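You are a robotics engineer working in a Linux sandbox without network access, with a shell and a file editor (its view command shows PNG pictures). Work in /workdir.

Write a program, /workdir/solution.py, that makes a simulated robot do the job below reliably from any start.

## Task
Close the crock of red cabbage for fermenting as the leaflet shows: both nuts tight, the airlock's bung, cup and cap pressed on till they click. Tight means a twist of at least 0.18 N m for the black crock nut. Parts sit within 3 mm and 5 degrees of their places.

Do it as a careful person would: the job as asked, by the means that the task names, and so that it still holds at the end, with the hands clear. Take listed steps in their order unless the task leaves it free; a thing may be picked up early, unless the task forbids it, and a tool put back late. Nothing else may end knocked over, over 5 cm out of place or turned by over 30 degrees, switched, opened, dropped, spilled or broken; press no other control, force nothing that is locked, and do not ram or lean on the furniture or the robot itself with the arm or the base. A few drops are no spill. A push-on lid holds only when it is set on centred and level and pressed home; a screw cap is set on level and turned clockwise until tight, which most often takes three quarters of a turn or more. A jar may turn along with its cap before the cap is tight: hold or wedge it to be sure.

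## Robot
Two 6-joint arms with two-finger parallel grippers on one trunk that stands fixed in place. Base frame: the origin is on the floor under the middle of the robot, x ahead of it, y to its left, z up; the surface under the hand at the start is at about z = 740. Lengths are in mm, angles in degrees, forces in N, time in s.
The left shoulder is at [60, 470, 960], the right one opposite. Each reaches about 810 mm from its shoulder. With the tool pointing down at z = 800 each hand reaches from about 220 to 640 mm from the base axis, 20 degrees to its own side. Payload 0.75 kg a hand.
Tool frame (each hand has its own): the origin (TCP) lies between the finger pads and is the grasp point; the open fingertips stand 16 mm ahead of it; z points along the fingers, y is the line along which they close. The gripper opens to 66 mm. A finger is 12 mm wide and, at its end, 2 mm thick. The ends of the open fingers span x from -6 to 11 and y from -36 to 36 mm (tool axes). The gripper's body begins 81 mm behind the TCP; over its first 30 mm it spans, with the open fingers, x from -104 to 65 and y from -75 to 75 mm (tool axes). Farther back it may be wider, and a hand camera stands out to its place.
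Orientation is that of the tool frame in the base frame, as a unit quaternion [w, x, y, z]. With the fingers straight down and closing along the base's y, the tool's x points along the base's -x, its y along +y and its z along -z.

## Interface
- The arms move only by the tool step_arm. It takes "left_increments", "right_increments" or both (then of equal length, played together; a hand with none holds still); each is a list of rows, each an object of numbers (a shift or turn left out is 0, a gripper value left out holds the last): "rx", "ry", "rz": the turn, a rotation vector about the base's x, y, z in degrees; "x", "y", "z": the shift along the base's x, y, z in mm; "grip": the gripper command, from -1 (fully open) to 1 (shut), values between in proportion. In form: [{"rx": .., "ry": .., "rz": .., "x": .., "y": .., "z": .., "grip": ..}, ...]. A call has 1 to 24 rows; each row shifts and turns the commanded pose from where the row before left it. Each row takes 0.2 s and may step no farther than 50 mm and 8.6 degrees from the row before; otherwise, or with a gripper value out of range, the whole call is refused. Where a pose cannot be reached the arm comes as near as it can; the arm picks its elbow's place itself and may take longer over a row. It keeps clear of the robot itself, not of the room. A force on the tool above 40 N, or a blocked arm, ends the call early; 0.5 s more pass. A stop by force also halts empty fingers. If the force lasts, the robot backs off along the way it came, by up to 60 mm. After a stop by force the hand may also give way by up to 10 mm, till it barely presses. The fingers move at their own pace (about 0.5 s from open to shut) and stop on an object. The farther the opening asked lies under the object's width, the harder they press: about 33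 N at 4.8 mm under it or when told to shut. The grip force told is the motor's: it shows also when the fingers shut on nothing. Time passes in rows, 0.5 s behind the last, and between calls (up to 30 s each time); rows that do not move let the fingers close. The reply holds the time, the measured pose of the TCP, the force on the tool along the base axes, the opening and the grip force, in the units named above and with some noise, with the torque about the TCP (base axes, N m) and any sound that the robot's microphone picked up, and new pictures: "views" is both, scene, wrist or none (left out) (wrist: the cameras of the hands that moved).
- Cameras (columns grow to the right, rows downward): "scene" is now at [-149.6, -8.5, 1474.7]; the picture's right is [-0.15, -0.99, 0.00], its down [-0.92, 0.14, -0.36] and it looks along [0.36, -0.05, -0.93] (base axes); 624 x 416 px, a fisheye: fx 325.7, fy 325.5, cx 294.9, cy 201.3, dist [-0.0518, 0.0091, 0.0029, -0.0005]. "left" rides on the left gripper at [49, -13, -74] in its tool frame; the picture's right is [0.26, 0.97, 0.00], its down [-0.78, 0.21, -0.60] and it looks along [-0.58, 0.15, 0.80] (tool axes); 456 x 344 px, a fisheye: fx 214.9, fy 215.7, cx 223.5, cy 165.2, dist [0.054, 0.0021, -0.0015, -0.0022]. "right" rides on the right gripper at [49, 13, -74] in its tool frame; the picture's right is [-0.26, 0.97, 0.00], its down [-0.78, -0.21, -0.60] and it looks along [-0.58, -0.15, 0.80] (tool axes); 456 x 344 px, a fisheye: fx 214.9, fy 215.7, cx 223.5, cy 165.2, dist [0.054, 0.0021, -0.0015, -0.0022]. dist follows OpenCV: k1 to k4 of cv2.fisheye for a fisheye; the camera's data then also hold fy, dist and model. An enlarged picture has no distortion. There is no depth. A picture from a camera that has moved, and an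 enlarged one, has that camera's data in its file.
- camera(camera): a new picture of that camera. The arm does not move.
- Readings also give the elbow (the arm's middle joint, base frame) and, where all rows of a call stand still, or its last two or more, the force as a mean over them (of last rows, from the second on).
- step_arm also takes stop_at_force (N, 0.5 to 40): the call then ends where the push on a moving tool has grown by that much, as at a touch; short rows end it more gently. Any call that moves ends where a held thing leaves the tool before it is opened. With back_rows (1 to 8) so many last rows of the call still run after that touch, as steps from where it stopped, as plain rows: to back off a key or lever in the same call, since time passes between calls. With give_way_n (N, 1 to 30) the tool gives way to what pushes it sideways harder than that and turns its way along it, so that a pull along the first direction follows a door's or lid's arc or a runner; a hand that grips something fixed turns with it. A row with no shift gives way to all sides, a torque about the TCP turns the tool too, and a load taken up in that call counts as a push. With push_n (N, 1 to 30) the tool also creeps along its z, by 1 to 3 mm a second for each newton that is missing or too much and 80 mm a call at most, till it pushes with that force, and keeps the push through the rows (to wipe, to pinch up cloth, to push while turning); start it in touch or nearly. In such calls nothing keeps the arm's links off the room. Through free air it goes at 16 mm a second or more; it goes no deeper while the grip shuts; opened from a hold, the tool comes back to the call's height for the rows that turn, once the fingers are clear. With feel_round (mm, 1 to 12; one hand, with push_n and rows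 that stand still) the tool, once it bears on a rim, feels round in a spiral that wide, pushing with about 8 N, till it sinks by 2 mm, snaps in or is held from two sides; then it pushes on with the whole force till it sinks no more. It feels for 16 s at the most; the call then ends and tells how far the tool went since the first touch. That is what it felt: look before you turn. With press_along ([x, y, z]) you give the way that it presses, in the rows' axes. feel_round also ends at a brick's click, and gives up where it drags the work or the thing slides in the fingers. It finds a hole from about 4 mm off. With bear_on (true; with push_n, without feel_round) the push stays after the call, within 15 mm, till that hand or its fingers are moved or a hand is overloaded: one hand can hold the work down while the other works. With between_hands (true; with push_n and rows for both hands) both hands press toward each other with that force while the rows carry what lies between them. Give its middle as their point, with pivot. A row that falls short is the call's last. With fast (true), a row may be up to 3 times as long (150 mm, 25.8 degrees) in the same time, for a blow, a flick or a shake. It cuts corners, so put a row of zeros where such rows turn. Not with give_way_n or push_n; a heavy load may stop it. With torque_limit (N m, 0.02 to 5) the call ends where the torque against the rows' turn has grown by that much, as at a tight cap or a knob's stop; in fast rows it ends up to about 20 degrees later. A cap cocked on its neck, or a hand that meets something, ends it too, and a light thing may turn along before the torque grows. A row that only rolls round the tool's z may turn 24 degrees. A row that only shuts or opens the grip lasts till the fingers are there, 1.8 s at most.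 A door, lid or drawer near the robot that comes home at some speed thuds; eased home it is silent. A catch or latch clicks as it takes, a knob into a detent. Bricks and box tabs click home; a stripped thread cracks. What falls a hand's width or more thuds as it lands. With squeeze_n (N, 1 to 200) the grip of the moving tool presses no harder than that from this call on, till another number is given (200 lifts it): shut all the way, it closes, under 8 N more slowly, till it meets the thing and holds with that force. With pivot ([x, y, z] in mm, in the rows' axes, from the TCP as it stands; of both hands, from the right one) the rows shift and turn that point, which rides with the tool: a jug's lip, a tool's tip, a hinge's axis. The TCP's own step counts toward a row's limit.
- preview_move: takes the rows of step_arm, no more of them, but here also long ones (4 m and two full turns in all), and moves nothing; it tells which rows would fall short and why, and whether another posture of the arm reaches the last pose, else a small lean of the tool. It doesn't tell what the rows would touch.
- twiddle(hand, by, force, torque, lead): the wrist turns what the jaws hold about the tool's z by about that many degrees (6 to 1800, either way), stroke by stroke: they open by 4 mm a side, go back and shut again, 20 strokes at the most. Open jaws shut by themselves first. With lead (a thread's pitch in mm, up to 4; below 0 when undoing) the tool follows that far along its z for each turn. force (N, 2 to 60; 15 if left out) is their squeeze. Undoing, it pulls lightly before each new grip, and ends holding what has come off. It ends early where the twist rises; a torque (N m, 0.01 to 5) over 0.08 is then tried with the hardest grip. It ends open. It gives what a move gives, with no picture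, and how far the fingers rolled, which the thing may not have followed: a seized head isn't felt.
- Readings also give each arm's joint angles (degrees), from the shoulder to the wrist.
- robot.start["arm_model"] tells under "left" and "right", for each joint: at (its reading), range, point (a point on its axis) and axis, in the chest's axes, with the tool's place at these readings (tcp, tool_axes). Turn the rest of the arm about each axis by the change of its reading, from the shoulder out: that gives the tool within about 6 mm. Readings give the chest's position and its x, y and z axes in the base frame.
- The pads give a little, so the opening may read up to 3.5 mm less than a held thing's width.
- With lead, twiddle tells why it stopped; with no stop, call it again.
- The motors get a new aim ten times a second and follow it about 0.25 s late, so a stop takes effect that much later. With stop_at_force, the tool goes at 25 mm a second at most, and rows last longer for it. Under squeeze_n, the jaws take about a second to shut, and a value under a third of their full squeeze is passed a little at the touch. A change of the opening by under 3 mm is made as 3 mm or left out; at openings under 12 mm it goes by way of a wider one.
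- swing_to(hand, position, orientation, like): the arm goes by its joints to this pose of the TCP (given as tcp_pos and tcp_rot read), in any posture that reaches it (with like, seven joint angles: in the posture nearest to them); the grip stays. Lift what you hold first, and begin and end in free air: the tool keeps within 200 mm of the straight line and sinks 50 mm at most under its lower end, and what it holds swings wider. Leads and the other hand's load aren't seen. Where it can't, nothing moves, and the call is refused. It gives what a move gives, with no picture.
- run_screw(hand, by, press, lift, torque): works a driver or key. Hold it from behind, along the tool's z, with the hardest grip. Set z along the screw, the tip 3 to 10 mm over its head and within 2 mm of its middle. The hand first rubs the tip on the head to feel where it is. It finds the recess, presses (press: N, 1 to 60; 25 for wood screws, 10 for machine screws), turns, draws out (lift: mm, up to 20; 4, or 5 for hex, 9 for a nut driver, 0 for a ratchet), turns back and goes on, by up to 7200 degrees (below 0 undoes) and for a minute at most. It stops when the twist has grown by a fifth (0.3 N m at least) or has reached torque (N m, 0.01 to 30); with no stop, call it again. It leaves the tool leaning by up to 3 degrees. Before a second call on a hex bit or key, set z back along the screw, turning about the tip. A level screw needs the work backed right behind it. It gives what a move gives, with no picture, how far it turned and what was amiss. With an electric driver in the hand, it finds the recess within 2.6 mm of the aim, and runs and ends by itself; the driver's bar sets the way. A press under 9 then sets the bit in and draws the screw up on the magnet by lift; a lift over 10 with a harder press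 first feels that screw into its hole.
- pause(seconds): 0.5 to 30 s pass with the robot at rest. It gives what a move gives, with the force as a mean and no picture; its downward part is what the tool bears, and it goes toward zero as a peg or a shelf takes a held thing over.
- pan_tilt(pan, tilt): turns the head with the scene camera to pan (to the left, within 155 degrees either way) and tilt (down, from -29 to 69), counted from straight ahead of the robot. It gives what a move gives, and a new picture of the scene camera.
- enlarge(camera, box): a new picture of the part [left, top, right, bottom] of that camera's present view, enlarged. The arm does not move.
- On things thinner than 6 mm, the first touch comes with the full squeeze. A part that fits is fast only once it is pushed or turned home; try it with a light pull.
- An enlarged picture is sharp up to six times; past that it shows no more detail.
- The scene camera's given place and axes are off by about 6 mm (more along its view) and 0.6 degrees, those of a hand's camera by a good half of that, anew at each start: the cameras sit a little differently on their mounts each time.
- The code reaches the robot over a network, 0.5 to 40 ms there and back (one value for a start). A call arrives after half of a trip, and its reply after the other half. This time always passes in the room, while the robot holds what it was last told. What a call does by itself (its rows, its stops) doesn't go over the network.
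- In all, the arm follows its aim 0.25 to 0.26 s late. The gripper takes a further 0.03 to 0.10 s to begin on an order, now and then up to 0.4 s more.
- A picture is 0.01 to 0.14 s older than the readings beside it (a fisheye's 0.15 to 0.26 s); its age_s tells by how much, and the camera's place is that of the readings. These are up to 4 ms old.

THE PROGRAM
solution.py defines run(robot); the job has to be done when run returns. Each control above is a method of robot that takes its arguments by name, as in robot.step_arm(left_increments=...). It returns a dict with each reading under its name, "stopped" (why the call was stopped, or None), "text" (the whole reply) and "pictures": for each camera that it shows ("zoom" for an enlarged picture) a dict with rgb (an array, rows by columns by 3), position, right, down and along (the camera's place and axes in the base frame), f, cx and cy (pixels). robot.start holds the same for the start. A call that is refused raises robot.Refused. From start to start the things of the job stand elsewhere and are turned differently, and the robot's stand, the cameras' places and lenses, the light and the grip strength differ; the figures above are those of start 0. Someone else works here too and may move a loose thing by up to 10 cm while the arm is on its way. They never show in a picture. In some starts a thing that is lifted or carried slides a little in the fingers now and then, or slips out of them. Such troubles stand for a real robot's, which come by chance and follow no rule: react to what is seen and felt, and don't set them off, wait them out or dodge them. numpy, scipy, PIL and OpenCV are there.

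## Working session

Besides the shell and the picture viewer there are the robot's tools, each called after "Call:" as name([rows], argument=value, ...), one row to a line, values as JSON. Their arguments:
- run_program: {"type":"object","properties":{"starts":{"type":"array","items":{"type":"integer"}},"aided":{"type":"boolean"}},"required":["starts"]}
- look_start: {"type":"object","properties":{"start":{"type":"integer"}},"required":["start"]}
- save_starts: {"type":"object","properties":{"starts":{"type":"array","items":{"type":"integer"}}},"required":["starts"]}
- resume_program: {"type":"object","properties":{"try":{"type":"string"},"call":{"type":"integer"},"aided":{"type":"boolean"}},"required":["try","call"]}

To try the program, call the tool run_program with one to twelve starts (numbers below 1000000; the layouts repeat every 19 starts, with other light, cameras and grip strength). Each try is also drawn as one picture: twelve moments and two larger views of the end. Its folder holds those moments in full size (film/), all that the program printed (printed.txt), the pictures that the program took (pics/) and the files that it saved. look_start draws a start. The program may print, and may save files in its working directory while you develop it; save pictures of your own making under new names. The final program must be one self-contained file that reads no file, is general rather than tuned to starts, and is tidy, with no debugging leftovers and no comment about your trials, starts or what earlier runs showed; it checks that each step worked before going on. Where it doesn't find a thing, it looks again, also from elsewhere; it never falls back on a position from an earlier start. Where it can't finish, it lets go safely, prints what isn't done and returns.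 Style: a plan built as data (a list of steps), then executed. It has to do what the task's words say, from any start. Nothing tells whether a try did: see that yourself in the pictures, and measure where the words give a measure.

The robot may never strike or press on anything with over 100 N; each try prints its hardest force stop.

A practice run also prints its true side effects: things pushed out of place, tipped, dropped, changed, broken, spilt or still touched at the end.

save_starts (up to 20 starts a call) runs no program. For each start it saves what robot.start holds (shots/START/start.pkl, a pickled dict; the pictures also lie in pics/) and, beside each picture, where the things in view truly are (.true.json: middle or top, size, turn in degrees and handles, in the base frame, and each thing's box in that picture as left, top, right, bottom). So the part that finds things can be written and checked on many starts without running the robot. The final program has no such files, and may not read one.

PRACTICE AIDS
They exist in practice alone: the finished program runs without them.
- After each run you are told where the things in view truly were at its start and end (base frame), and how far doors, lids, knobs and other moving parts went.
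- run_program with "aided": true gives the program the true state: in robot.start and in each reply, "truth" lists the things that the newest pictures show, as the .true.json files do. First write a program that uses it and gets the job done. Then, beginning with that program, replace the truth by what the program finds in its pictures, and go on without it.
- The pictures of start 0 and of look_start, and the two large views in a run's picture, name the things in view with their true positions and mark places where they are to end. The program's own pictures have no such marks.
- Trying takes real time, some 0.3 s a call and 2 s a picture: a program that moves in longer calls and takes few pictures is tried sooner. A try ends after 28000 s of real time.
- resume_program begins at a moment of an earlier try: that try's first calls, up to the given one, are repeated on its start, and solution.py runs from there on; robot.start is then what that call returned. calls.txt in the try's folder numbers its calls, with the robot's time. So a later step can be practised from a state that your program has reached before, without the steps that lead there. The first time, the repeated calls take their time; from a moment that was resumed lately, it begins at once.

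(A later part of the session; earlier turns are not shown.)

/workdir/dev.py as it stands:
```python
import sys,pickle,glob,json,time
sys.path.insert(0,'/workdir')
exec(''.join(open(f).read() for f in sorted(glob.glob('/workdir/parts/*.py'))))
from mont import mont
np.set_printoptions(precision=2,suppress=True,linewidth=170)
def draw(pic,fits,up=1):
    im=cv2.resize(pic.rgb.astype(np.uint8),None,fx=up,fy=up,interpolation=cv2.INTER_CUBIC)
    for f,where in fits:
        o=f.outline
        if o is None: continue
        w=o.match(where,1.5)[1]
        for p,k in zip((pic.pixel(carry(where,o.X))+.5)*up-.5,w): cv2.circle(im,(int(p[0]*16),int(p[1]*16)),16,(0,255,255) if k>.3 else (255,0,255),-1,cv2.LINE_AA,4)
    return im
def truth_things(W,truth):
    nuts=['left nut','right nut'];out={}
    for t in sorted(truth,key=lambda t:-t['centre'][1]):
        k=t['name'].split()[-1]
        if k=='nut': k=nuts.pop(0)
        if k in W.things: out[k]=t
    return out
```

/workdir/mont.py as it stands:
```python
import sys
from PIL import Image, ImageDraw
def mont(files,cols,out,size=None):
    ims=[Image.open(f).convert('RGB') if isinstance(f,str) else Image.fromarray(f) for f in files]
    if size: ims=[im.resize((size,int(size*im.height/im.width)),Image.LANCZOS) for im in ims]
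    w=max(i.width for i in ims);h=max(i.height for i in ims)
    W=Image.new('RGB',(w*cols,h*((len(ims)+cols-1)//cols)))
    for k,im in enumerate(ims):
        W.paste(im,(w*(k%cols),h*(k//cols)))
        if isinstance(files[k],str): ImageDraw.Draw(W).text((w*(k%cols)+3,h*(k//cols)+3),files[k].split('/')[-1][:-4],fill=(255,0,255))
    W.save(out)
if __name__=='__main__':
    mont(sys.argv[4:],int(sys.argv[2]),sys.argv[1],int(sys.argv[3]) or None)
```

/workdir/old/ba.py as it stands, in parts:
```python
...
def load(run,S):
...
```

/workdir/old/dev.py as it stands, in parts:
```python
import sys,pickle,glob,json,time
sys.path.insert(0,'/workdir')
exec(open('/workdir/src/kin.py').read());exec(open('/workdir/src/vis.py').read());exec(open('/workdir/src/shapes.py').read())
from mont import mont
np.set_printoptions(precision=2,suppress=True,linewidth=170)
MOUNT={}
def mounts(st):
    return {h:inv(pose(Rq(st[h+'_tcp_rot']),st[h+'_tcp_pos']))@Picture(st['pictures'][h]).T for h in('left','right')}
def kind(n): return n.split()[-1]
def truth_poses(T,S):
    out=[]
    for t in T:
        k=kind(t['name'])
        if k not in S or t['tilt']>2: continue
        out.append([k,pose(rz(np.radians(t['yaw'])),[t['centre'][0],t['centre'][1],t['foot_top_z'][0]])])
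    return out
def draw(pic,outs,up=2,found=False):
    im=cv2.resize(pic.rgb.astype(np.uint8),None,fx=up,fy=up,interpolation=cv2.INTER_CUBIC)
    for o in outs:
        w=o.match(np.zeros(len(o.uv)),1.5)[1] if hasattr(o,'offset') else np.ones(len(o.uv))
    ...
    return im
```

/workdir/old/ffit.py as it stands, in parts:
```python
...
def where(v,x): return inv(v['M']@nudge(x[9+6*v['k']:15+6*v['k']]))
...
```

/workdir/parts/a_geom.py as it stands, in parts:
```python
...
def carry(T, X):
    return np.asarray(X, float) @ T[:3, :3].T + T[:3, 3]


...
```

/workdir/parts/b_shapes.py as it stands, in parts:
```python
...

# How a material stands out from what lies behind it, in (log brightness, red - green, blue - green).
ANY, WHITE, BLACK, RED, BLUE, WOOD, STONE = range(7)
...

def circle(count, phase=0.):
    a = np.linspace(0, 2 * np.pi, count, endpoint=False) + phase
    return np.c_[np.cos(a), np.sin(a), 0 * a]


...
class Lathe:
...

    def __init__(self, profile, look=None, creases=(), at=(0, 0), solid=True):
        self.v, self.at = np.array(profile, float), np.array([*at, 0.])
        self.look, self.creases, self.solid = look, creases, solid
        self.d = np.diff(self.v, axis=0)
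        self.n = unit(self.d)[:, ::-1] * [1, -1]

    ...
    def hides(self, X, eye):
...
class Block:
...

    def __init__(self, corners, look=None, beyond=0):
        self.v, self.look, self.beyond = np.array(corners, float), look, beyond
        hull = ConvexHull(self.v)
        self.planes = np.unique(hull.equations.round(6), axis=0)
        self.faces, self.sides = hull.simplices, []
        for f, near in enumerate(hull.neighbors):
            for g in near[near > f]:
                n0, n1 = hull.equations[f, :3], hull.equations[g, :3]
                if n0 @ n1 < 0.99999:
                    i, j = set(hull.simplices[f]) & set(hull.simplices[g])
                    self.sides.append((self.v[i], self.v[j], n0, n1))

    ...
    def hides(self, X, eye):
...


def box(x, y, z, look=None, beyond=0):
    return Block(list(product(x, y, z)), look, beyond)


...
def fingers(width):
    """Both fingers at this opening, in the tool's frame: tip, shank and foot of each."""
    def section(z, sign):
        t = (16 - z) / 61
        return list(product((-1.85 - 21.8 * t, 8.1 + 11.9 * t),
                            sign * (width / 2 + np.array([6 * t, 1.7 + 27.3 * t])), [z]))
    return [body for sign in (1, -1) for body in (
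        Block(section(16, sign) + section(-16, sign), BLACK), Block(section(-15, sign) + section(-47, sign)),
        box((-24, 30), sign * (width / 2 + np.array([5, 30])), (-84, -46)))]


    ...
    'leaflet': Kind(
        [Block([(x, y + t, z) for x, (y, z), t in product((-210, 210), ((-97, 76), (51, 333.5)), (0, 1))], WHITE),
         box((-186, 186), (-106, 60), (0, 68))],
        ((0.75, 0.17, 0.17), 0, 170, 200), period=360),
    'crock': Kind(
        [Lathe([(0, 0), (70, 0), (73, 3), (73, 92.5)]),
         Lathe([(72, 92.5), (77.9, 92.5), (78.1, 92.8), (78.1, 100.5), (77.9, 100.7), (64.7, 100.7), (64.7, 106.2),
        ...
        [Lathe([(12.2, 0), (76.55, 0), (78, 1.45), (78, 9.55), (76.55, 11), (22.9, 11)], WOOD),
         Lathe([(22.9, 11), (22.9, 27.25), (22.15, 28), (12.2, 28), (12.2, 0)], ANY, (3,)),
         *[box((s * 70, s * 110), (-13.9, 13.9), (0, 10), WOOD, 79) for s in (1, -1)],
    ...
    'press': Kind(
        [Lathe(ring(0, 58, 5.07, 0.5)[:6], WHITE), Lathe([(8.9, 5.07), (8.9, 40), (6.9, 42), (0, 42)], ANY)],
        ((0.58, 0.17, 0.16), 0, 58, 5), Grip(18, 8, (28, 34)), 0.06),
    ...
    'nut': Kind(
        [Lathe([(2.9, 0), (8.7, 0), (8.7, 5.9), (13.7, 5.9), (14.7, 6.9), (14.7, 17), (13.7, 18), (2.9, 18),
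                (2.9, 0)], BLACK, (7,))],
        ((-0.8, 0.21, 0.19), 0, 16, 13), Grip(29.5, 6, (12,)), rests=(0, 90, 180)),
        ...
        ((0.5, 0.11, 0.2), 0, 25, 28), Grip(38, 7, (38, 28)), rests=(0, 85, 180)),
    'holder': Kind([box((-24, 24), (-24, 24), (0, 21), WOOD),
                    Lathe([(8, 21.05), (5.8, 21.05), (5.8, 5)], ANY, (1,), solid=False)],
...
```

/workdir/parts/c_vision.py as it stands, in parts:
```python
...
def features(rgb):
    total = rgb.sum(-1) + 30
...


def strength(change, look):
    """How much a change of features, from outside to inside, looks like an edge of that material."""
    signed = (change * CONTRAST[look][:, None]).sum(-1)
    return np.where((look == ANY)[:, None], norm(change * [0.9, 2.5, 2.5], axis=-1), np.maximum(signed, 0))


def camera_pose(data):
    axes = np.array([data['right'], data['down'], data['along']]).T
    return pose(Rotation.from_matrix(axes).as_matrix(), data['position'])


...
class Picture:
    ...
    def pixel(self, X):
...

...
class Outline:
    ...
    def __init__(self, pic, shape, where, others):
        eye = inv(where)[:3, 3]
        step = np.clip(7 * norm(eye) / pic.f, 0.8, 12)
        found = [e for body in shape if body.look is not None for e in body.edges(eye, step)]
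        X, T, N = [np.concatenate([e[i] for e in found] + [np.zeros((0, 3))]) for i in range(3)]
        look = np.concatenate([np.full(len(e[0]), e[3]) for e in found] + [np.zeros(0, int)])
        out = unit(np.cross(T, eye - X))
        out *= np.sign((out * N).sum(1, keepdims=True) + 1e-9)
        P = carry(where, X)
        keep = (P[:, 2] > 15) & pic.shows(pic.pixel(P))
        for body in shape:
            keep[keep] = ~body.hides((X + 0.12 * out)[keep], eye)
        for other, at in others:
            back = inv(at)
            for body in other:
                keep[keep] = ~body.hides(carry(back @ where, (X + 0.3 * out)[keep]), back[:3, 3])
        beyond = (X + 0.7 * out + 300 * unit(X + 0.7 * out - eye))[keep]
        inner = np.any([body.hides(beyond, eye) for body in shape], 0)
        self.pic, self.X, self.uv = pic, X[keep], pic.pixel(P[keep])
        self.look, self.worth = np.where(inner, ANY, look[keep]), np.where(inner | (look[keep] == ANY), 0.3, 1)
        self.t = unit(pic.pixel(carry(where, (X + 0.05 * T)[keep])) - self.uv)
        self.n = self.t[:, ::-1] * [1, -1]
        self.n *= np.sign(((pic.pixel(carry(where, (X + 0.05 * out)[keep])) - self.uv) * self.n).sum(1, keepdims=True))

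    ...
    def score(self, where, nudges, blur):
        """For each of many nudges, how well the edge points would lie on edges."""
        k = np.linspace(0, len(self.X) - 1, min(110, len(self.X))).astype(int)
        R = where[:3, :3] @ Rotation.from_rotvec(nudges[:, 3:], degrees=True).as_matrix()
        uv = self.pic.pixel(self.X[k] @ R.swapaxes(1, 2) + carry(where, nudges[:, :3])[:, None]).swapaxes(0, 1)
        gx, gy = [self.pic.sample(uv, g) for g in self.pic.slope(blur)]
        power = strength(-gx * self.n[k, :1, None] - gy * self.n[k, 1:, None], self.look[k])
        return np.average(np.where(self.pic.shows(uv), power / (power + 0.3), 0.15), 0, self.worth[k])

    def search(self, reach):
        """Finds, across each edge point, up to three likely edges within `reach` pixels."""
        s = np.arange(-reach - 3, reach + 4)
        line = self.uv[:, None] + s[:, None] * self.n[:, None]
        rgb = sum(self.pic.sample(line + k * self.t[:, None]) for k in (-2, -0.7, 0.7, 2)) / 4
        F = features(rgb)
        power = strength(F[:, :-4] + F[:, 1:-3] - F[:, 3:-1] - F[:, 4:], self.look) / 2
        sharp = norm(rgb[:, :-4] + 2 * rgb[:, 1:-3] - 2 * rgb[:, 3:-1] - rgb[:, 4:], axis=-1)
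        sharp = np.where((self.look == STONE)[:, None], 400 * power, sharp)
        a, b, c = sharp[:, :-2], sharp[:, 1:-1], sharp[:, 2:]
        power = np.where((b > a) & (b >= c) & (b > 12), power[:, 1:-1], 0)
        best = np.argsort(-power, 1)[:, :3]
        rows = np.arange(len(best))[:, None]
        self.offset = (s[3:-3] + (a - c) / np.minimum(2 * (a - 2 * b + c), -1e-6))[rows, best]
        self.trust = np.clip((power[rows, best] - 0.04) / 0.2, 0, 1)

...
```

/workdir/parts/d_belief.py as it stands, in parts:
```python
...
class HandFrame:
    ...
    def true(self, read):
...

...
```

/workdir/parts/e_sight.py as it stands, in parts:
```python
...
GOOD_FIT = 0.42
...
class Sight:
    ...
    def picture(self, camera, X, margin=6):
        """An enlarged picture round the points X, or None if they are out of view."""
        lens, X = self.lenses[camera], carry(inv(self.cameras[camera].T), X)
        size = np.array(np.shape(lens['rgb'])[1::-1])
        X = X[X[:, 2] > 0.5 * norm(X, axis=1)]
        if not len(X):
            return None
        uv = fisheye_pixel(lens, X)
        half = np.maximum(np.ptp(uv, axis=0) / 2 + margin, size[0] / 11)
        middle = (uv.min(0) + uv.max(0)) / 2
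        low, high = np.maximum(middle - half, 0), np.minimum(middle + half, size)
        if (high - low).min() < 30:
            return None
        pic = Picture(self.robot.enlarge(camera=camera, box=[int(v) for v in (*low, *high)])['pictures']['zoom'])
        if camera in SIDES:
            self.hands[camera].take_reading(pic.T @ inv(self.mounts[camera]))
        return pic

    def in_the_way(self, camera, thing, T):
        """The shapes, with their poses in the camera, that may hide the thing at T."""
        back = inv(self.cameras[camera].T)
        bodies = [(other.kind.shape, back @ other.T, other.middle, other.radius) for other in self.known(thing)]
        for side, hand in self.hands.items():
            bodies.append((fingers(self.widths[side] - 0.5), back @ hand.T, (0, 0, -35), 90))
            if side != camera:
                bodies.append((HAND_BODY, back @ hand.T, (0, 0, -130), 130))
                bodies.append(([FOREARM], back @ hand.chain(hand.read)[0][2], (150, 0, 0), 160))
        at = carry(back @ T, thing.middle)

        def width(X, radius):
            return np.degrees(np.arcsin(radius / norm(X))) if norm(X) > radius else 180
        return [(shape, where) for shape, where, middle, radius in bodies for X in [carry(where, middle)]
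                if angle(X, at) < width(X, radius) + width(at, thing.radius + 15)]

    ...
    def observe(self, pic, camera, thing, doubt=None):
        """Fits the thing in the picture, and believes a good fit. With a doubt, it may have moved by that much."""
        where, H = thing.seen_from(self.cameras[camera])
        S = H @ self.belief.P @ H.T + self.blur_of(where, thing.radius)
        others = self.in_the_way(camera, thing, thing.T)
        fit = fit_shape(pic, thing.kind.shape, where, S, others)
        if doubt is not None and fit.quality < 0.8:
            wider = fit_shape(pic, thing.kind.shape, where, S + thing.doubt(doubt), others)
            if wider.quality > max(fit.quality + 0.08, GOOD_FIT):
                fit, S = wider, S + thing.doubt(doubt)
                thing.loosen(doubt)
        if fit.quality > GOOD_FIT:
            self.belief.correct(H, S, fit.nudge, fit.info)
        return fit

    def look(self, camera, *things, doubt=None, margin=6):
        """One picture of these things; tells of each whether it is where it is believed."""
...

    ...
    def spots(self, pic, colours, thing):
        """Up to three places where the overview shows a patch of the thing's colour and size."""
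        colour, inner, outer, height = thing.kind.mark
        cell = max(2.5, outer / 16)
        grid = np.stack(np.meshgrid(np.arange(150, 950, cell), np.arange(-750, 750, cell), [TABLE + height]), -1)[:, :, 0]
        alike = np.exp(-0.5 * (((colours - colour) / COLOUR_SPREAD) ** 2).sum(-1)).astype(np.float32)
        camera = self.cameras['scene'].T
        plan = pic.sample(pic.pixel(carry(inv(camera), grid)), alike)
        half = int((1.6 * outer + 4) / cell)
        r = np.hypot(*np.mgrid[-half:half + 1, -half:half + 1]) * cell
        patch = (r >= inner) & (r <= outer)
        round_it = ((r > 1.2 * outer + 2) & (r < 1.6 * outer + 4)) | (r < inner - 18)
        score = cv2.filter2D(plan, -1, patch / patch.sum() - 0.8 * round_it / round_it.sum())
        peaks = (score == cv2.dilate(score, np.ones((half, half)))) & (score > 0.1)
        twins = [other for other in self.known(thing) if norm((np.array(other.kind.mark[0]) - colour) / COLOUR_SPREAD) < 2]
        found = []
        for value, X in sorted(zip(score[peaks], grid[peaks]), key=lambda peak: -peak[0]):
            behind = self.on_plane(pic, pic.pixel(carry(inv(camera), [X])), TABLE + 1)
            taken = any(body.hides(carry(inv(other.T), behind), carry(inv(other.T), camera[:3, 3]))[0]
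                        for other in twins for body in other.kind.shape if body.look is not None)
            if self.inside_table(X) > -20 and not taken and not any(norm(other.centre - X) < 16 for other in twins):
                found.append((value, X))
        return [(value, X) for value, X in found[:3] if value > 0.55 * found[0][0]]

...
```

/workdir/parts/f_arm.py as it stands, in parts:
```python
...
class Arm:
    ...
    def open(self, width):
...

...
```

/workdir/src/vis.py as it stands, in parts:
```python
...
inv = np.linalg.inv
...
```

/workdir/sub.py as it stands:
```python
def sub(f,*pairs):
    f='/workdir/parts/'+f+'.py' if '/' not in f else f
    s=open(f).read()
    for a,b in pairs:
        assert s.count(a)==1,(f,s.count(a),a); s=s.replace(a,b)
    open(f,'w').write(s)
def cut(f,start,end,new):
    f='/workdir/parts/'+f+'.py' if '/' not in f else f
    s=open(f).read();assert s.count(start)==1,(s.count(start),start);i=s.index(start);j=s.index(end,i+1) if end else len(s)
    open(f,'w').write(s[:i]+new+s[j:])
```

```bash
cd /workdir && cat > tmp/ed.py <<'EOF'
from sub import *
cut('b_shapes',"# How a material stands out","def circle",'''# Materials: their colours, and how they stand out from the table in (log brightness, red - green, blue - green).
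ANY, WHITE, BLACK, RED, BLUE, WOOD, STONE = range(7)
COLOURS = np.array([[85, 105, 65], [225, 212, 185], [32, 30, 28], [190, 50, 22], [45, 95, 150], [195, 145, 75],
                    [110, 100, 85]])
ON_GREEN = np.array([[0, 0, 0], [1.2, 0, 2], [-1.3, 0, 0], [0, 2.5, 0], [0, -1.8, 2.2], [0.25, 4, -1.5], [0, 4, 4]])


''')
sub('b_shapes',
("def __init__(self, profile, look=None, creases=(), at=(0, 0), solid=True):","def __init__(self, profile, look=ANY, creases=(), at=(0, 0), solid=True, drawn=True):"),
("self.look, self.creases, self.solid = look, creases, solid","self.look, self.creases, self.solid, self.drawn = look, creases, solid, drawn"),
("    def __init__(self, corners, look=None, beyond=0):\n        self.v, self.look, self.beyond = np.array(corners, float), look, beyond",
 "    def __init__(self, corners, look=BLACK, beyond=np.inf):\n        self.v, self.look, self.beyond, self.drawn = np.array(corners, float), look, beyond, beyond < np.inf"),
("def box(x, y, z, look=None, beyond=0):","def box(x, y, z, look=BLACK, beyond=np.inf):"),
("section(-16, sign), BLACK), Block","section(-16, sign), beyond=0), Block"),
("(0, 1))], WHITE),\n         box((-186, 186), (-106, 60), (0, 68))]","(0, 1))], WHITE, 0),\n         box((-186, 186), (-106, 60), (0, 68), WOOD)]"),
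("(73, 3), (73, 92.5)]),","(73, 3), (73, 92.5)], drawn=False),"),
("(12.2, 28), (12.2, 0)], ANY, (3,))","(12.2, 28), (12.2, 0)], WOOD, (3,))"),
("(6.9, 42), (0, 42)], ANY)","(6.9, 42), (0, 42)], WHITE)"),
("(0, 21), WOOD),","(0, 21), WOOD, 0),"),
("""[(2.9, 0), (8.7, 0), (8.7, 5.9), (13.7, 5.9), (14.7, 6.9), (14.7, 17), (13.7, 18), (2.9, 18),
                (2.9, 0)]""","""[(3.4, 0), (7.8, 0), (7.8, 5.9), (13.7, 5.9), (14.7, 6.9), (14.7, 17), (13.7, 18), (3.4, 18),
                (3.4, 0)]"""))
sub('e_sight',("for other in twins for body in other.kind.shape if body.look is not None)","for other in twins for body in other.kind.shape if body.drawn)"),
("if wider.quality > max(fit.quality + 0.08, GOOD_FIT):","if wider.quality > max(1.2 * fit.quality + 0.04, GOOD_FIT):"),
("""        lens, X = self.lenses[camera], carry(inv(self.cameras[camera].T), X)""","""        lens, X = self.lenses[camera], carry(inv(self.cameras[camera].T), X)"""),
("        half = np.maximum(np.ptp(uv, axis=0) / 2 + margin, size[0] / 11)\n","        half = np.maximum(np.ptp(uv, axis=0) / 2 + margin, max(size[0] / 11, 42 * lens['f'] / norm(X.mean(0))))\n"),
("""        return [(shape, where) for shape, where, middle, radius in bodies for X in [carry(where, middle)]
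                if angle""","""        bodies.sort(key=lambda body: -norm(carry(body[1], body[2])))
        return [(shape, where) for shape, where, middle, radius in bodies for X in [carry(where, middle)]
                if angle"""),
('"""The shapes, with their poses in the camera, that may hide the thing at T."""','"""The shapes, with their poses in the camera, that lie before or behind the thing at T, farthest first."""'))
cut('c_vision',"def strength(change, look):","def camera_pose",'''def contrasts():
    """The weights for a change of features that tell each material from each other one behind it."""
    gap = features(COLOURS)[:, None] - features(COLOURS)
    weights = gap / np.square([0.3, 0.06, 0.06])
    weights /= (weights * gap).sum(-1, keepdims=True) + 1e-9
    weights[:, ANY], weights[ANY] = ON_GREEN, 0
    return weights


CONTRAST = contrasts()


def strength(change, contrast):
    """How much a change of features, from outside to inside, looks like the edge. With no contrast, any does."""
    signed = np.maximum((change * contrast[:, None]).sum(-1), 0)
    return np.where(contrast.any(1)[:, None], signed, norm(change * [0.9, 2.5, 2.5], axis=-1))


''')
sub('c_vision',("for body in shape if body.look is not None for e","for body in shape if body.drawn for e"),
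("""        inner = np.any([body.hides(beyond, eye) for body in shape], 0)
        self.pic, self.X, self.uv = pic, X[keep], pic.pixel(P[keep])
        self.look, self.worth = np.where(inner, ANY, look[keep]), np.where(inner | (look[keep] == ANY), 0.3, 1)
""","""        behind = np.full(len(beyond), ANY)
        for other, at in [*others, (shape, where)]:
            back = inv(at)
            for body in other:
                behind[body.hides(carry(back @ where, beyond), back[:3, 3])] = body.look
        self.pic, self.X, self.uv, self.look = pic, X[keep], pic.pixel(P[keep]), look[keep]
        self.contrast = CONTRAST[self.look, behind]
        self.worth = np.where(self.contrast.any(1), 1, 0.25)
"""),
("self.n[k, 1:, None], self.look[k])","self.n[k, 1:, None], self.contrast[k])"),
("F[:, 4:], self.look) / 2","F[:, 4:], self.contrast) / 2"))
EOF
PYTHONPATH=. python3 tmp/ed.py && python3 -c "
from dev import *
print(CONTRAST[WOOD],CONTRAST[BLACK],CONTRAST[WHITE])
for s in range(19):
    T=json.load(open(glob.glob(f'shots/{s}/pics/*scene.true.json')[0]))['things']
    c=[t for t in T if t['name'].endswith('crock')][0];x,y=c['centre'][:2]
    print(s,x,y,c['yaw'],'Lnut',round(np.hypot(x-60,y+95-470)),'Rnut L/R',round(np.hypot(x-60,y-95-470)),round(np.hypot(x-60,y-95+470)),'mid',round(np.hypot(x-60,470-abs(y))))
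"
```

```text
[[ 0.25  4.   -1.5 ]
 [-0.55  3.32 -4.17]
 [ 0.54  0.98 -1.44]
 [ 0.12 -2.52 -0.42]
 [ 0.07  1.45 -1.78]
 [ 0.    0.    0.  ]
 [ 0.55  3.55 -4.84]] [[-1.3   0.    0.  ]
 [-0.59 -0.03  0.21]
 [ 0.    0.    0.  ]
 [-0.14 -1.84  0.31]
 [-0.38  1.66 -1.81]
 [-0.54 -0.98  1.44]
 [-0.98 -0.35  0.72]] [[ 1.2   0.    2.  ]
 [ 0.    0.    0.  ]
 [ 0.59  0.03 -0.21]
 [ 0.13 -1.92  0.23]
 [ 0.29  1.82 -2.2 ]
 [ 0.55 -3.32  4.17]
 [ 1.43 -0.55  0.24]]
0 521.0 12.0 -88.0 Lnut 587 Rnut L/R 720 602 mid 650
1 528.0 43.0 -96.0 Lnut 574 Rnut L/R 701 627 mid 634
2 581.0 195.0 -94.0 Lnut 551 Rnut L/R 639 772 mid 589
3 475.0 70.0 -90.0 Lnut 515 Rnut L/R 646 608 mid 576
4 564.0 79.0 -92.0 Lnut 584 Rnut L/R 700 678 mid 638
5 532.0 -47.0 -88.0 Lnut 633 Rnut L/R 773 575 mid 634
6 473.0 79.0 -92.0 Lnut 508 Rnut L/R 638 614 mid 569
7 525.0 20.0 -90.0 Lnut 585 Rnut L/R 716 610 mid 647
8 516.0 117.0 -85.0 Lnut 524 Rnut L/R 639 671 mid 577
9 469.0 182.0 82.0 Lnut 452 Rnut L/R 560 691 mid 500
10 525.0 70.0 -90.0 Lnut 556 Rnut L/R 679 644 mid 613
11 529.0 -25.0 -95.0 Lnut 616 Rnut L/R 754 585 mid 647
12 575.0 -30.0 -90.0 Lnut 655 Rnut L/R 787 620 mid 677
13 474.0 141.0 -93.0 Lnut 476 Rnut L/R 593 662 mid 529
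14 480.0 145.0 -90.0 Lnut 479 Rnut L/R 594 668 mid 531
15 508.0 39.0 103.0 Lnut 560 Rnut L/R 691 610 mid 622
16 483.0 53.0 -91.0 Lnut 532 Rnut L/R 664 602 mid 594
17 477.0 95.0 -89.0 Lnut 502 Rnut L/R 628 628 mid 561
18 522.0 6.0 -89.0 Lnut 591 Rnut L/R 725 599 mid 655
```

```bash
cd /workdir && ls && wc -l parts/*.py src/*.py && cat build.py && cat parts/a_geom.py
```

```text
build.py
dev.py
lg.py
mont.py
old
parts
pics
runs
shots
solution.py
src
start0
sub.py
t1.py
t2.py
t3.py
t4.py
tmp
  149 parts/a_geom.py
  193 parts/b_shapes.py
  173 parts/c_vision.py
  155 parts/d_belief.py
  181 parts/e_sight.py
  213 parts/f_arm.py
  100 parts/g_choose.py
  187 parts/h_work.py
    5 parts/z_run.py
   42 src/e1.py
   49 src/e2.py
   34 src/e3.py
   29 src/e4.py
   23 src/e5.py
    7 src/e6.py
   23 src/kin.py
   37 src/shapes.py
  230 src/vis.py
   99 src/wrap.py
    4 src/x1.py
   14 src/x2.py
   50 src/x3.py
 1997 total
#!/usr/bin/env python3
"""build.py [final] [exp=src/x.py] [state=runs/../state.pkl] [quiet]"""
import sys,glob,zlib,base64,pickle
A=dict((a.split('=')+[1])[:2] for a in sys.argv[1:])
s=''.join(open(f).read() for f in sorted(glob.glob('/workdir/parts/*.py')))
if 'final' not in A:
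    raw=open(A['state'],'rb').read() if 'state' in A else None
    s+='\n\nVERBOSE=%r\nCALL0=%d\nSTATE=%r\n'%(int(A.get('v',0)),pickle.loads(raw)['n'] if raw else 0,base64.b64encode(zlib.compress(raw)) if raw else None)
    s+=open('/workdir/src/wrap.py').read()
    if 'exp' in A: s+='\n'+open(A['exp']).read()
compile(s,'solution.py','exec');open('/workdir/solution.py','w').write(s);print(len(s.splitlines()),'lines')
"""Closes the crock of red cabbage as its leaflet shows.

Known shapes are fitted to the edges in the pictures. One Kalman filter holds where the things are and how far
the arms and cameras truly lie from their readings. Lengths are in mm, angles in degrees, forces in N.
"""
from collections import namedtuple
from itertools import product

import cv2
import numpy as np
from numpy.linalg import inv, norm
from scipy.spatial import ConvexHull
from scipy.spatial.transform import Rotation

TABLE = 740.0
SIDES = {'left': 1, 'right': -1}


class Trouble(Exception):
    """A step went wrong in a way that another try may mend."""


# ---------------------------------------------------------------- Poses (4 x 4 matrices)

def unit(v):
    return v / np.maximum(norm(v, axis=-1, keepdims=True), 1e-12)


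def pose(R=np.eye(3), p=(0, 0, 0)):
    T = np.eye(4)
    T[:3, :3], T[:3, 3] = R, p
    return T


def shift(x=0., y=0., z=0.):
    return pose(p=(x, y, z))


def turn(axis, angle):
    c, s = np.cos(np.radians(angle)), np.sin(np.radians(angle))
    i, j = {'x': (1, 2), 'y': (2, 0), 'z': (0, 1)}[axis]
    T = np.eye(4)
    T[i, i], T[i, j], T[j, i], T[j, j] = c, -s, s, c
    return T


def carry(T, X):
    return np.asarray(X, float) @ T[:3, :3].T + T[:3, 3]


def nudge(d):
    """The motion with shift d[:3] and rotation vector d[3:]."""
    return pose(cv2.Rodrigues(np.radians(d[3:6]))[0], d[:3])


def difference(A, B):
    """Shift and rotation vector from A to B, in the base's axes."""
    return np.r_[B[:3, 3] - A[:3, 3], Rotation.from_matrix(B[:3, :3] @ A[:3, :3].T).as_rotvec(degrees=True)]


def displaced(A, d):
    return pose(nudge(d)[:3, :3] @ A[:3, :3], A[:3, 3] + d[:3])


def between(A, B, share):
    return displaced(A, difference(A, B) * share)


def passed_on(T):
    """Maps a nudge of a frame to the nudge of another frame that rides on it at T."""
    back = T[:3, :3].T
    return np.block([[back, back @ np.radians(np.cross(np.eye(3), T[:3, 3]).T)], [np.zeros((3, 3)), back]])


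def angle(a, b):
    return np.degrees(np.arccos(np.clip(unit(np.asarray(a, float)) @ unit(np.asarray(b, float)), -1, 1)))


def heading(v):
    return np.degrees(np.arctan2(v[1], v[0]))


def pointing(azimuth, lean):
    """The tool pointing down, then leant so that its fingers point toward the azimuth."""
    return turn('z', azimuth) @ turn('y', 180 - lean)


# ---------------------------------------------------------------- The arm's six joints

LINKS = (('z', (0, 0, 0), 0), ('y', (0, 0, 0), 0), ('y', (59.55, 0, 300), -90),
         ('x', (300, 0, 0), 0), ('y', (0, 0, 0), 0), ('x', (0, 0, 0), 0))
FLANGE = shift(x=200) @ turn('y', 90)
MASSES = ((1, 0.79, (42, 0, 210)), (2, 0.32, (105, 0, 0)), (3, 0.41, (-50, 0, 0)), (4, 0.12, (47, 0, 0)),
          (5, 0.68, (108, 0, 22)))


def shoulder(side):
    return np.array([60., 470 * SIDES[side], 960])


def links(side, q):
    frames = [shift(*shoulder(side))]
    for (axis, offset, zero), value in zip(LINKS, q):
        frames.append(frames[-1] @ shift(*offset) @ turn(axis, value + zero))
    return frames[1:]


def forward(side, q):
    return links(side, q)[-1] @ FLANGE


def rates(frames, point):
    """How a point of the hand shifts and turns for a degree of each joint (6 x 6, base axes)."""
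    axes = np.array([T[:3, 'xyz'.index(link[0])] for T, link in zip(frames, LINKS)])
    return np.c_[np.radians(np.cross(axes, point - np.array([T[:3, 3] for T in frames]))), axes].T


def weight_torques(frames, load):
    torques = np.zeros(6)
    for last, mass, centre in MASSES + ((5, load, (205, 0, 0)),):
        torques[:last + 1] -= 0.562 * mass * rates(frames, carry(frames[last], centre))[2, :last + 1]
    return torques


def joints(side, T):
    """The joint angles for one tool pose or many, elbow up; an elbow of 11.2 is stretched out."""
    R, upper, crook = T[..., :3, :3], np.hypot(59.55, 300), np.arctan2(59.55, 300)
    w = T[..., :3, 3] - 200 * R[..., 2] - shoulder(side)
    waist, far = np.arctan2(w[..., 1], w[..., 0]), np.clip(norm(w, axis=-1), 10, upper + 300 - 1e-6)
    rise = np.arcsin(w[..., 2] / norm(w, axis=-1)) + np.arccos((upper ** 2 + far ** 2 - 300 ** 2) / (2 * upper * far))
    lift = np.pi / 2 - crook - rise
    elbow = np.pi + crook - np.arccos((upper ** 2 + 300 ** 2 - far ** 2) / (600 * upper))
    forearm = Rotation.from_euler('ZY', np.stack([waist, lift + elbow - np.pi / 2], -1)).as_matrix()
    M = forearm.swapaxes(-1, -2) @ R @ FLANGE[:3, :3].T
    return np.degrees(np.stack([waist, lift, elbow, np.arctan2(M[..., 1, 0], -M[..., 2, 0]),
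                                np.arccos(np.clip(M[..., 0, 0], -1, 1)), np.arctan2(M[..., 0, 1], M[..., 0, 2])], -1))


LOWEST = np.array([-100, -70, 27, -125, 14, -160])
HIGHEST = np.array([100, 66, 160, 125, 118, 160])
EASY = np.array([20, 15, 25, 50, 20, 50])


def strain(q):
    """0 for an easy posture, growing toward the joints' limits, infinite past them."""
    room = np.minimum(q - LOWEST, HIGHEST - q) / EASY
    return np.where(room.min(-1) < 0, np.inf, (np.maximum(1 - room, 0) ** 2).sum(-1))
```

```bash
cd /workdir && cat parts/b_shapes.py
```

```text
# ---------------------------------------------------------------- Shapes

# Materials: their colours, and how they stand out from the table in (log brightness, red - green, blue - green).
ANY, WHITE, BLACK, RED, BLUE, WOOD, STONE = range(7)
COLOURS = np.array([[85, 105, 65], [225, 212, 185], [32, 30, 28], [190, 50, 22], [45, 95, 150], [195, 145, 75],
                    [110, 100, 85]])
ON_GREEN = np.array([[0, 0, 0], [1.2, 0, 2], [-1.3, 0, 0], [0, 2.5, 0], [0, -1.8, 2.2], [0.25, 4, -1.5], [0, 4, 4]])


def circle(count, phase=0.):
    a = np.linspace(0, 2 * np.pi, count, endpoint=False) + phase
    return np.c_[np.cos(a), np.sin(a), 0 * a]


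def along(a, b, step):
    return np.linspace(a, b, int(np.ceil(norm(b - a) / step)) + 1)


class Lathe:
    """A turned body. The profile (r, z) runs outward, up and inward again; creases are corners seen face on."""

    def __init__(self, profile, look=ANY, creases=(), at=(0, 0), solid=True, drawn=True):
        self.v, self.at = np.array(profile, float), np.array([*at, 0.])
        self.look, self.creases, self.solid, self.drawn = look, creases, solid, drawn
        self.d = np.diff(self.v, axis=0)
        self.n = unit(self.d)[:, ::-1] * [1, -1]

    def points(self, step):
        rings = np.concatenate([along(a, b, step)[1:] for a, b in zip(self.v, self.v[1:]) if norm(b - a) > 1.2])
        return np.concatenate([circle(int(6.3 * r / step) + 4, z) * r + [0, 0, z] for r, z in rings]) + self.at

    def edges(self, eye, step):
        """Yields the points, tangents, normals and looks of the edges that face the eye."""
        eye = eye - self.at
        for i in range(1, len(self.v) - 1):
            (r, z), n0, n1 = self.v[i], self.n[i - 1], self.n[i]
            out = circle(int(np.clip(6.3 * r / step, 20, 200)), i)
            X, T = out * r + [0, 0, z], out[:, [1, 0, 2]] * [-1, 1, 0]
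            N0, N1 = out * n0[0] + [0, 0, n0[1]], out * n1[0] + [0, 0, n1[1]]
            seen0, seen1 = (N0 * (eye - X)).sum(1) > 0, (N1 * (eye - X)).sum(1) > 0
            if n0[0] * n1[1] - n0[1] * n1[0] > 0:
                k = seen0 != seen1
                yield X[k] + self.at, T[k], (N0 + N1)[k], self.look
            if i in self.creases:
                k = seen0 & seen1
                yield X[k] + self.at, T[k], (N0 + N1)[k], ANY
        for (r, z), d, n in zip(self.v, self.d, self.n):
            if n[0] < 0.7 or d[1] < 2.5:
                continue
            grazing = (r - n[1] * (eye[2] - z) / n[0]) / max(np.hypot(*eye[:2]), 1e-6)
            if abs(grazing) < 0.98:
                count = max(1, int(d[1] / step))
                t = (np.arange(count)[:, None] + 0.5) / count
                for a in np.arctan2(eye[1], eye[0]) + np.arccos(grazing) * np.array([1, -1]):
                    out = np.array([np.cos(a), np.sin(a), 0])
                    T = out * d[0] + [0, 0, d[1]]
                    yield (out * r + [0, 0, z] + t * T + self.at, unit(T) + 0 * t,
                           out * n[0] + [0, 0, n[1]] + 0 * t, self.look)

    def hides(self, X, eye):
        hit = np.zeros(len(X), bool)
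        if not self.solid:
            return hit
        D, far, X = unit(eye - X), norm(eye - X, axis=1)[:, None], X - self.at
        dd, xd, xx = [(a[:, :2] * b[:, :2]).sum(1)[:, None] for a, b in ((D, D), (X, D), (X, X))]
        rise = np.where(self.d[:, 1] == 0, 1e-4, self.d[:, 1])
        r0, r1 = self.v[:-1, 0] + self.d[:, 0] / rise * (X[:, 2:] - self.v[:-1, 1]), self.d[:, 0] / rise * D[:, 2:]
        a, b, c = dd - r1 * r1 + 1e-12, xd - r0 * r1, xx - r0 * r0
        square = b * b - a * c
        for sign in (1, -1):
            t = (-b + sign * np.sqrt(np.maximum(square, 0))) / a
            share = (X[:, 2:] + t * D[:, 2:] - self.v[:-1, 1]) / rise
            hit |= ((square > 0) & (t > 0.5) & (t < far) & (share > 0) & (share < 1)).any(1)
        return hit


class Block:
    """A convex body, given by its corners. Its edges count only beyond a radius."""
    solid = True

    def __init__(self, corners, look=BLACK, beyond=np.inf):
        self.v, self.look, self.beyond, self.drawn = np.array(corners, float), look, beyond, beyond < np.inf
        hull = ConvexHull(self.v)
        self.planes = np.unique(hull.equations.round(6), axis=0)
        self.faces, self.sides = hull.simplices, []
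        for f, near in enumerate(hull.neighbors):
            for g in near[near > f]:
                n0, n1 = hull.equations[f, :3], hull.equations[g, :3]
                if n0 @ n1 < 0.99999:
                    i, j = set(hull.simplices[f]) & set(hull.simplices[g])
                    self.sides.append((self.v[i], self.v[j], n0, n1))

    def points(self, step):
        X = np.concatenate([along(p, q, step / 2) for a, b, c in self.v[self.faces]
                            for p, q in np.linspace([a, a], [b, c], int(2 * np.ptp(self.v, axis=0).max() / step) + 2)])
        return np.r_[self.v, X[np.unique((X / step).round(), axis=0, return_index=True)[1]]]

    def distance(self, X):
        return (X @ self.planes[:, :3].T + self.planes[:, 3]).max(-1)

    def edges(self, eye, step):
        for a, b, n0, n1 in self.sides:
            count = int(norm(b - a) / step)
            if count and (n0 @ (eye - a) > 0) != (n1 @ (eye - a) > 0):
                X = a + (np.arange(count)[:, None] + 0.5) / count * (b - a)
                X = X[norm(X[:, :2], axis=1) >= self.beyond]
                yield X, unit(b - a) + 0 * X, n0 + n1 + 0 * X, self.look

    def hides(self, X, eye):
        gap, rate = X @ self.planes[:, :3].T + self.planes[:, 3], unit(eye - X) @ self.planes[:, :3].T
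        t = -gap / np.where(np.abs(rate) < 1e-9, 1e-9, rate)
        enter, leave = np.where(rate < 0, t, 0).max(1), np.where(rate >= 0, t, 1e9).min(1)
        return (leave > enter + 0.05) & (leave > 0.5) & (enter < norm(eye - X, axis=1))


def box(x, y, z, look=BLACK, beyond=np.inf):
    return Block(list(product(x, y, z)), look, beyond)


def ring(inner, outer, height, chamfer):
    return [(inner, 0), (outer - chamfer, 0), (outer, chamfer), (outer, height - chamfer),
            (outer - chamfer, height), (inner, height), (inner, 0), (inner + 0.1, 0)]


def fingers(width):
    """Both fingers at this opening, in the tool's frame: tip, shank and foot of each."""
    def section(z, sign):
        t = (16 - z) / 61
        return list(product((-1.85 - 21.8 * t, 8.1 + 11.9 * t),
                            sign * (width / 2 + np.array([6 * t, 1.7 + 27.3 * t])), [z]))
    return [body for sign in (1, -1) for body in (
        Block(section(16, sign) + section(-16, sign), beyond=0), Block(section(-15, sign) + section(-47, sign)),
        box((-24, 30), sign * (width / 2 + np.array([5, 30])), (-84, -46)))]


HAND_BODY = [box((-26, 32), (-76, 76), (-114, -81)), box((-105, -55), (-23, 23), (-140, -90)),
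             box((-60, 25), (-25, 25), (-145, -110)), box((30, 63), (-25, 25), (-92, -62)),
             box((-24, 24), (-30, 30), (-230, -140))]
FOREARM = box((0, 300), (-32, 32), (-28, 28))
ROBOT_DECK = box((-300, 180), (-640, 640), (TABLE, 836))

# mark: colour against the table's (log brightness, red - green, blue - green), inner and outer radius and height of a telling patch.
# period: the turn that changes nothing (0: any). rests: the tilts at which it may lie.
# A grip has a width, a depth between the fingertips, heights to choose from, and a distance from the axis.
Grip = namedtuple('Grip', 'width depth heights offset squeeze', defaults=(0, 200))
Kind = namedtuple('Kind', 'shape mark grip mass period rests', defaults=(None, 0.01, 0, (0,)))
STUD = 95.2
KINDS = {
    'leaflet': Kind(
        [Block([(x, y + t, z) for x, (y, z), t in product((-210, 210), ((-97, 76), (51, 333.5)), (0, 1))], WHITE, 0),
         box((-186, 186), (-106, 60), (0, 68), WOOD)],
        ((0.75, 0.17, 0.17), 0, 170, 200), period=360),
    'crock': Kind(
        [Lathe([(0, 0), (70, 0), (73, 3), (73, 92.5)], drawn=False),
         Lathe([(72, 92.5), (77.9, 92.5), (78.1, 92.8), (78.1, 100.5), (77.9, 100.7), (64.7, 100.7), (64.7, 106.2),
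                (64.2, 106.7), (61.1, 106.7), (61.05, 106.6), (61.05, 90), (61.05, 50), (0, 50)], WHITE, (10,)),
         *[box((s * 68, s * 106), (-8.5, 8.5), (76.8, 87.5), ANY, 79) for s in (1, -1)],
         *[Lathe([(3, 87.5), (3, 131.2), (1.8, 132.7), (0, 132.7)], ANY, at=(s * STUD, 0)) for s in (1, -1)]],
        ((0.54, 0.21, 0.05), 61, 78, 102), period=180),
    'lid': Kind(
        [Lathe([(12.2, 0), (76.55, 0), (78, 1.45), (78, 9.55), (76.55, 11), (22.9, 11)], WOOD),
         Lathe([(22.9, 11), (22.9, 27.25), (22.15, 28), (12.2, 28), (12.2, 0)], WOOD, (3,)),
         *[box((s * 70, s * 110), (-13.9, 13.9), (0, 10), WOOD, 79) for s in (1, -1)],
         *[Lathe([(6, 10.05), (3.9, 10.05), (3.9, 0)], ANY, (1,), (s * STUD, 0), False) for s in (1, -1)]],
        ((0.2, 0.37, -0.2), 0, 78, 10), Grip(46, 7, (21,)), 0.15, 180),
    'press': Kind(
        [Lathe(ring(0, 58, 5.07, 0.5)[:6], WHITE), Lathe([(8.9, 5.07), (8.9, 40), (6.9, 42), (0, 42)], WHITE)],
        ((0.58, 0.17, 0.16), 0, 58, 5), Grip(18, 8, (28, 34)), 0.06),
    'gasket': Kind([Lathe(ring(67, 76.9, 8.6, 0.5), RED)], ((-0.25, 0.9, -0.54), 66, 78, 6), Grip(10, 3, (7,), 72), 0.04),
    'weight': Kind([Lathe(ring(10.7, 27, 24, 1.8)[:7], STONE)], ((0.08, 0.18, 0.17), 0, 30, 16), Grip(54, 8, (14,)), 0.12,
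                   rests=(0, 90)),
    'cap': Kind([Lathe([(0, 0), (23, 0), (23, 19), (21, 21), (0, 21)], RED)], ((-0.43, 1.47, 0), 0, 25, 14),
                Grip(46, 7, (13,)), rests=(0, 90)),
    'bung': Kind(
        [Lathe([(5.3, 0), (10.05, 0), (10.4, 0.35), (10.4, 13.1), (16.6, 13.1), (17, 13.5), (17, 23.6), (16.6, 24),
                (5.3, 24), (5.3, 0)], BLUE, (8,))],
        ((-0.09, -0.42, 0.64), 0, 18, 18), Grip(34, 6, (19,)), rests=(0, 64, 180)),
    'nut': Kind(
        [Lathe([(3.4, 0), (7.8, 0), (7.8, 5.9), (13.7, 5.9), (14.7, 6.9), (14.7, 17), (13.7, 18), (3.4, 18),
                (3.4, 0)], BLACK, (7,))],
        ((-0.8, 0.21, 0.19), 0, 16, 13), Grip(29.5, 6, (12,)), rests=(0, 90, 180)),
    'float': Kind([Lathe([(0, 0), (11, 0), (11, 35.5), (8.5, 38), (0, 38)], WHITE)], ((0.52, 0.16, 0.16), 0, 15, 20),
                  Grip(22, 4, (33,)), rests=(0, 90)),
    'cup': Kind(
        [Lathe([(0, 0), (4, 0), (5, 1), (5, 16), (18.9, 16), (18.9, 52.4), (22, 52.4), (22, 54.4), (18.7, 54.4),
                (18.7, 62), (17, 62), (17, 19), (0, 19)], WHITE)],
        ((0.5, 0.11, 0.2), 0, 25, 28), Grip(38, 7, (38, 28)), rests=(0, 85, 180)),
    'holder': Kind([box((-24, 24), (-24, 24), (0, 21), WOOD, 0),
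                    Lathe([(8, 21.05), (5.8, 21.05), (5.8, 5)], ANY, (1,), solid=False)],
                   ((0.2, 0.37, -0.2), 0, 28, 14), period=90),
}
```

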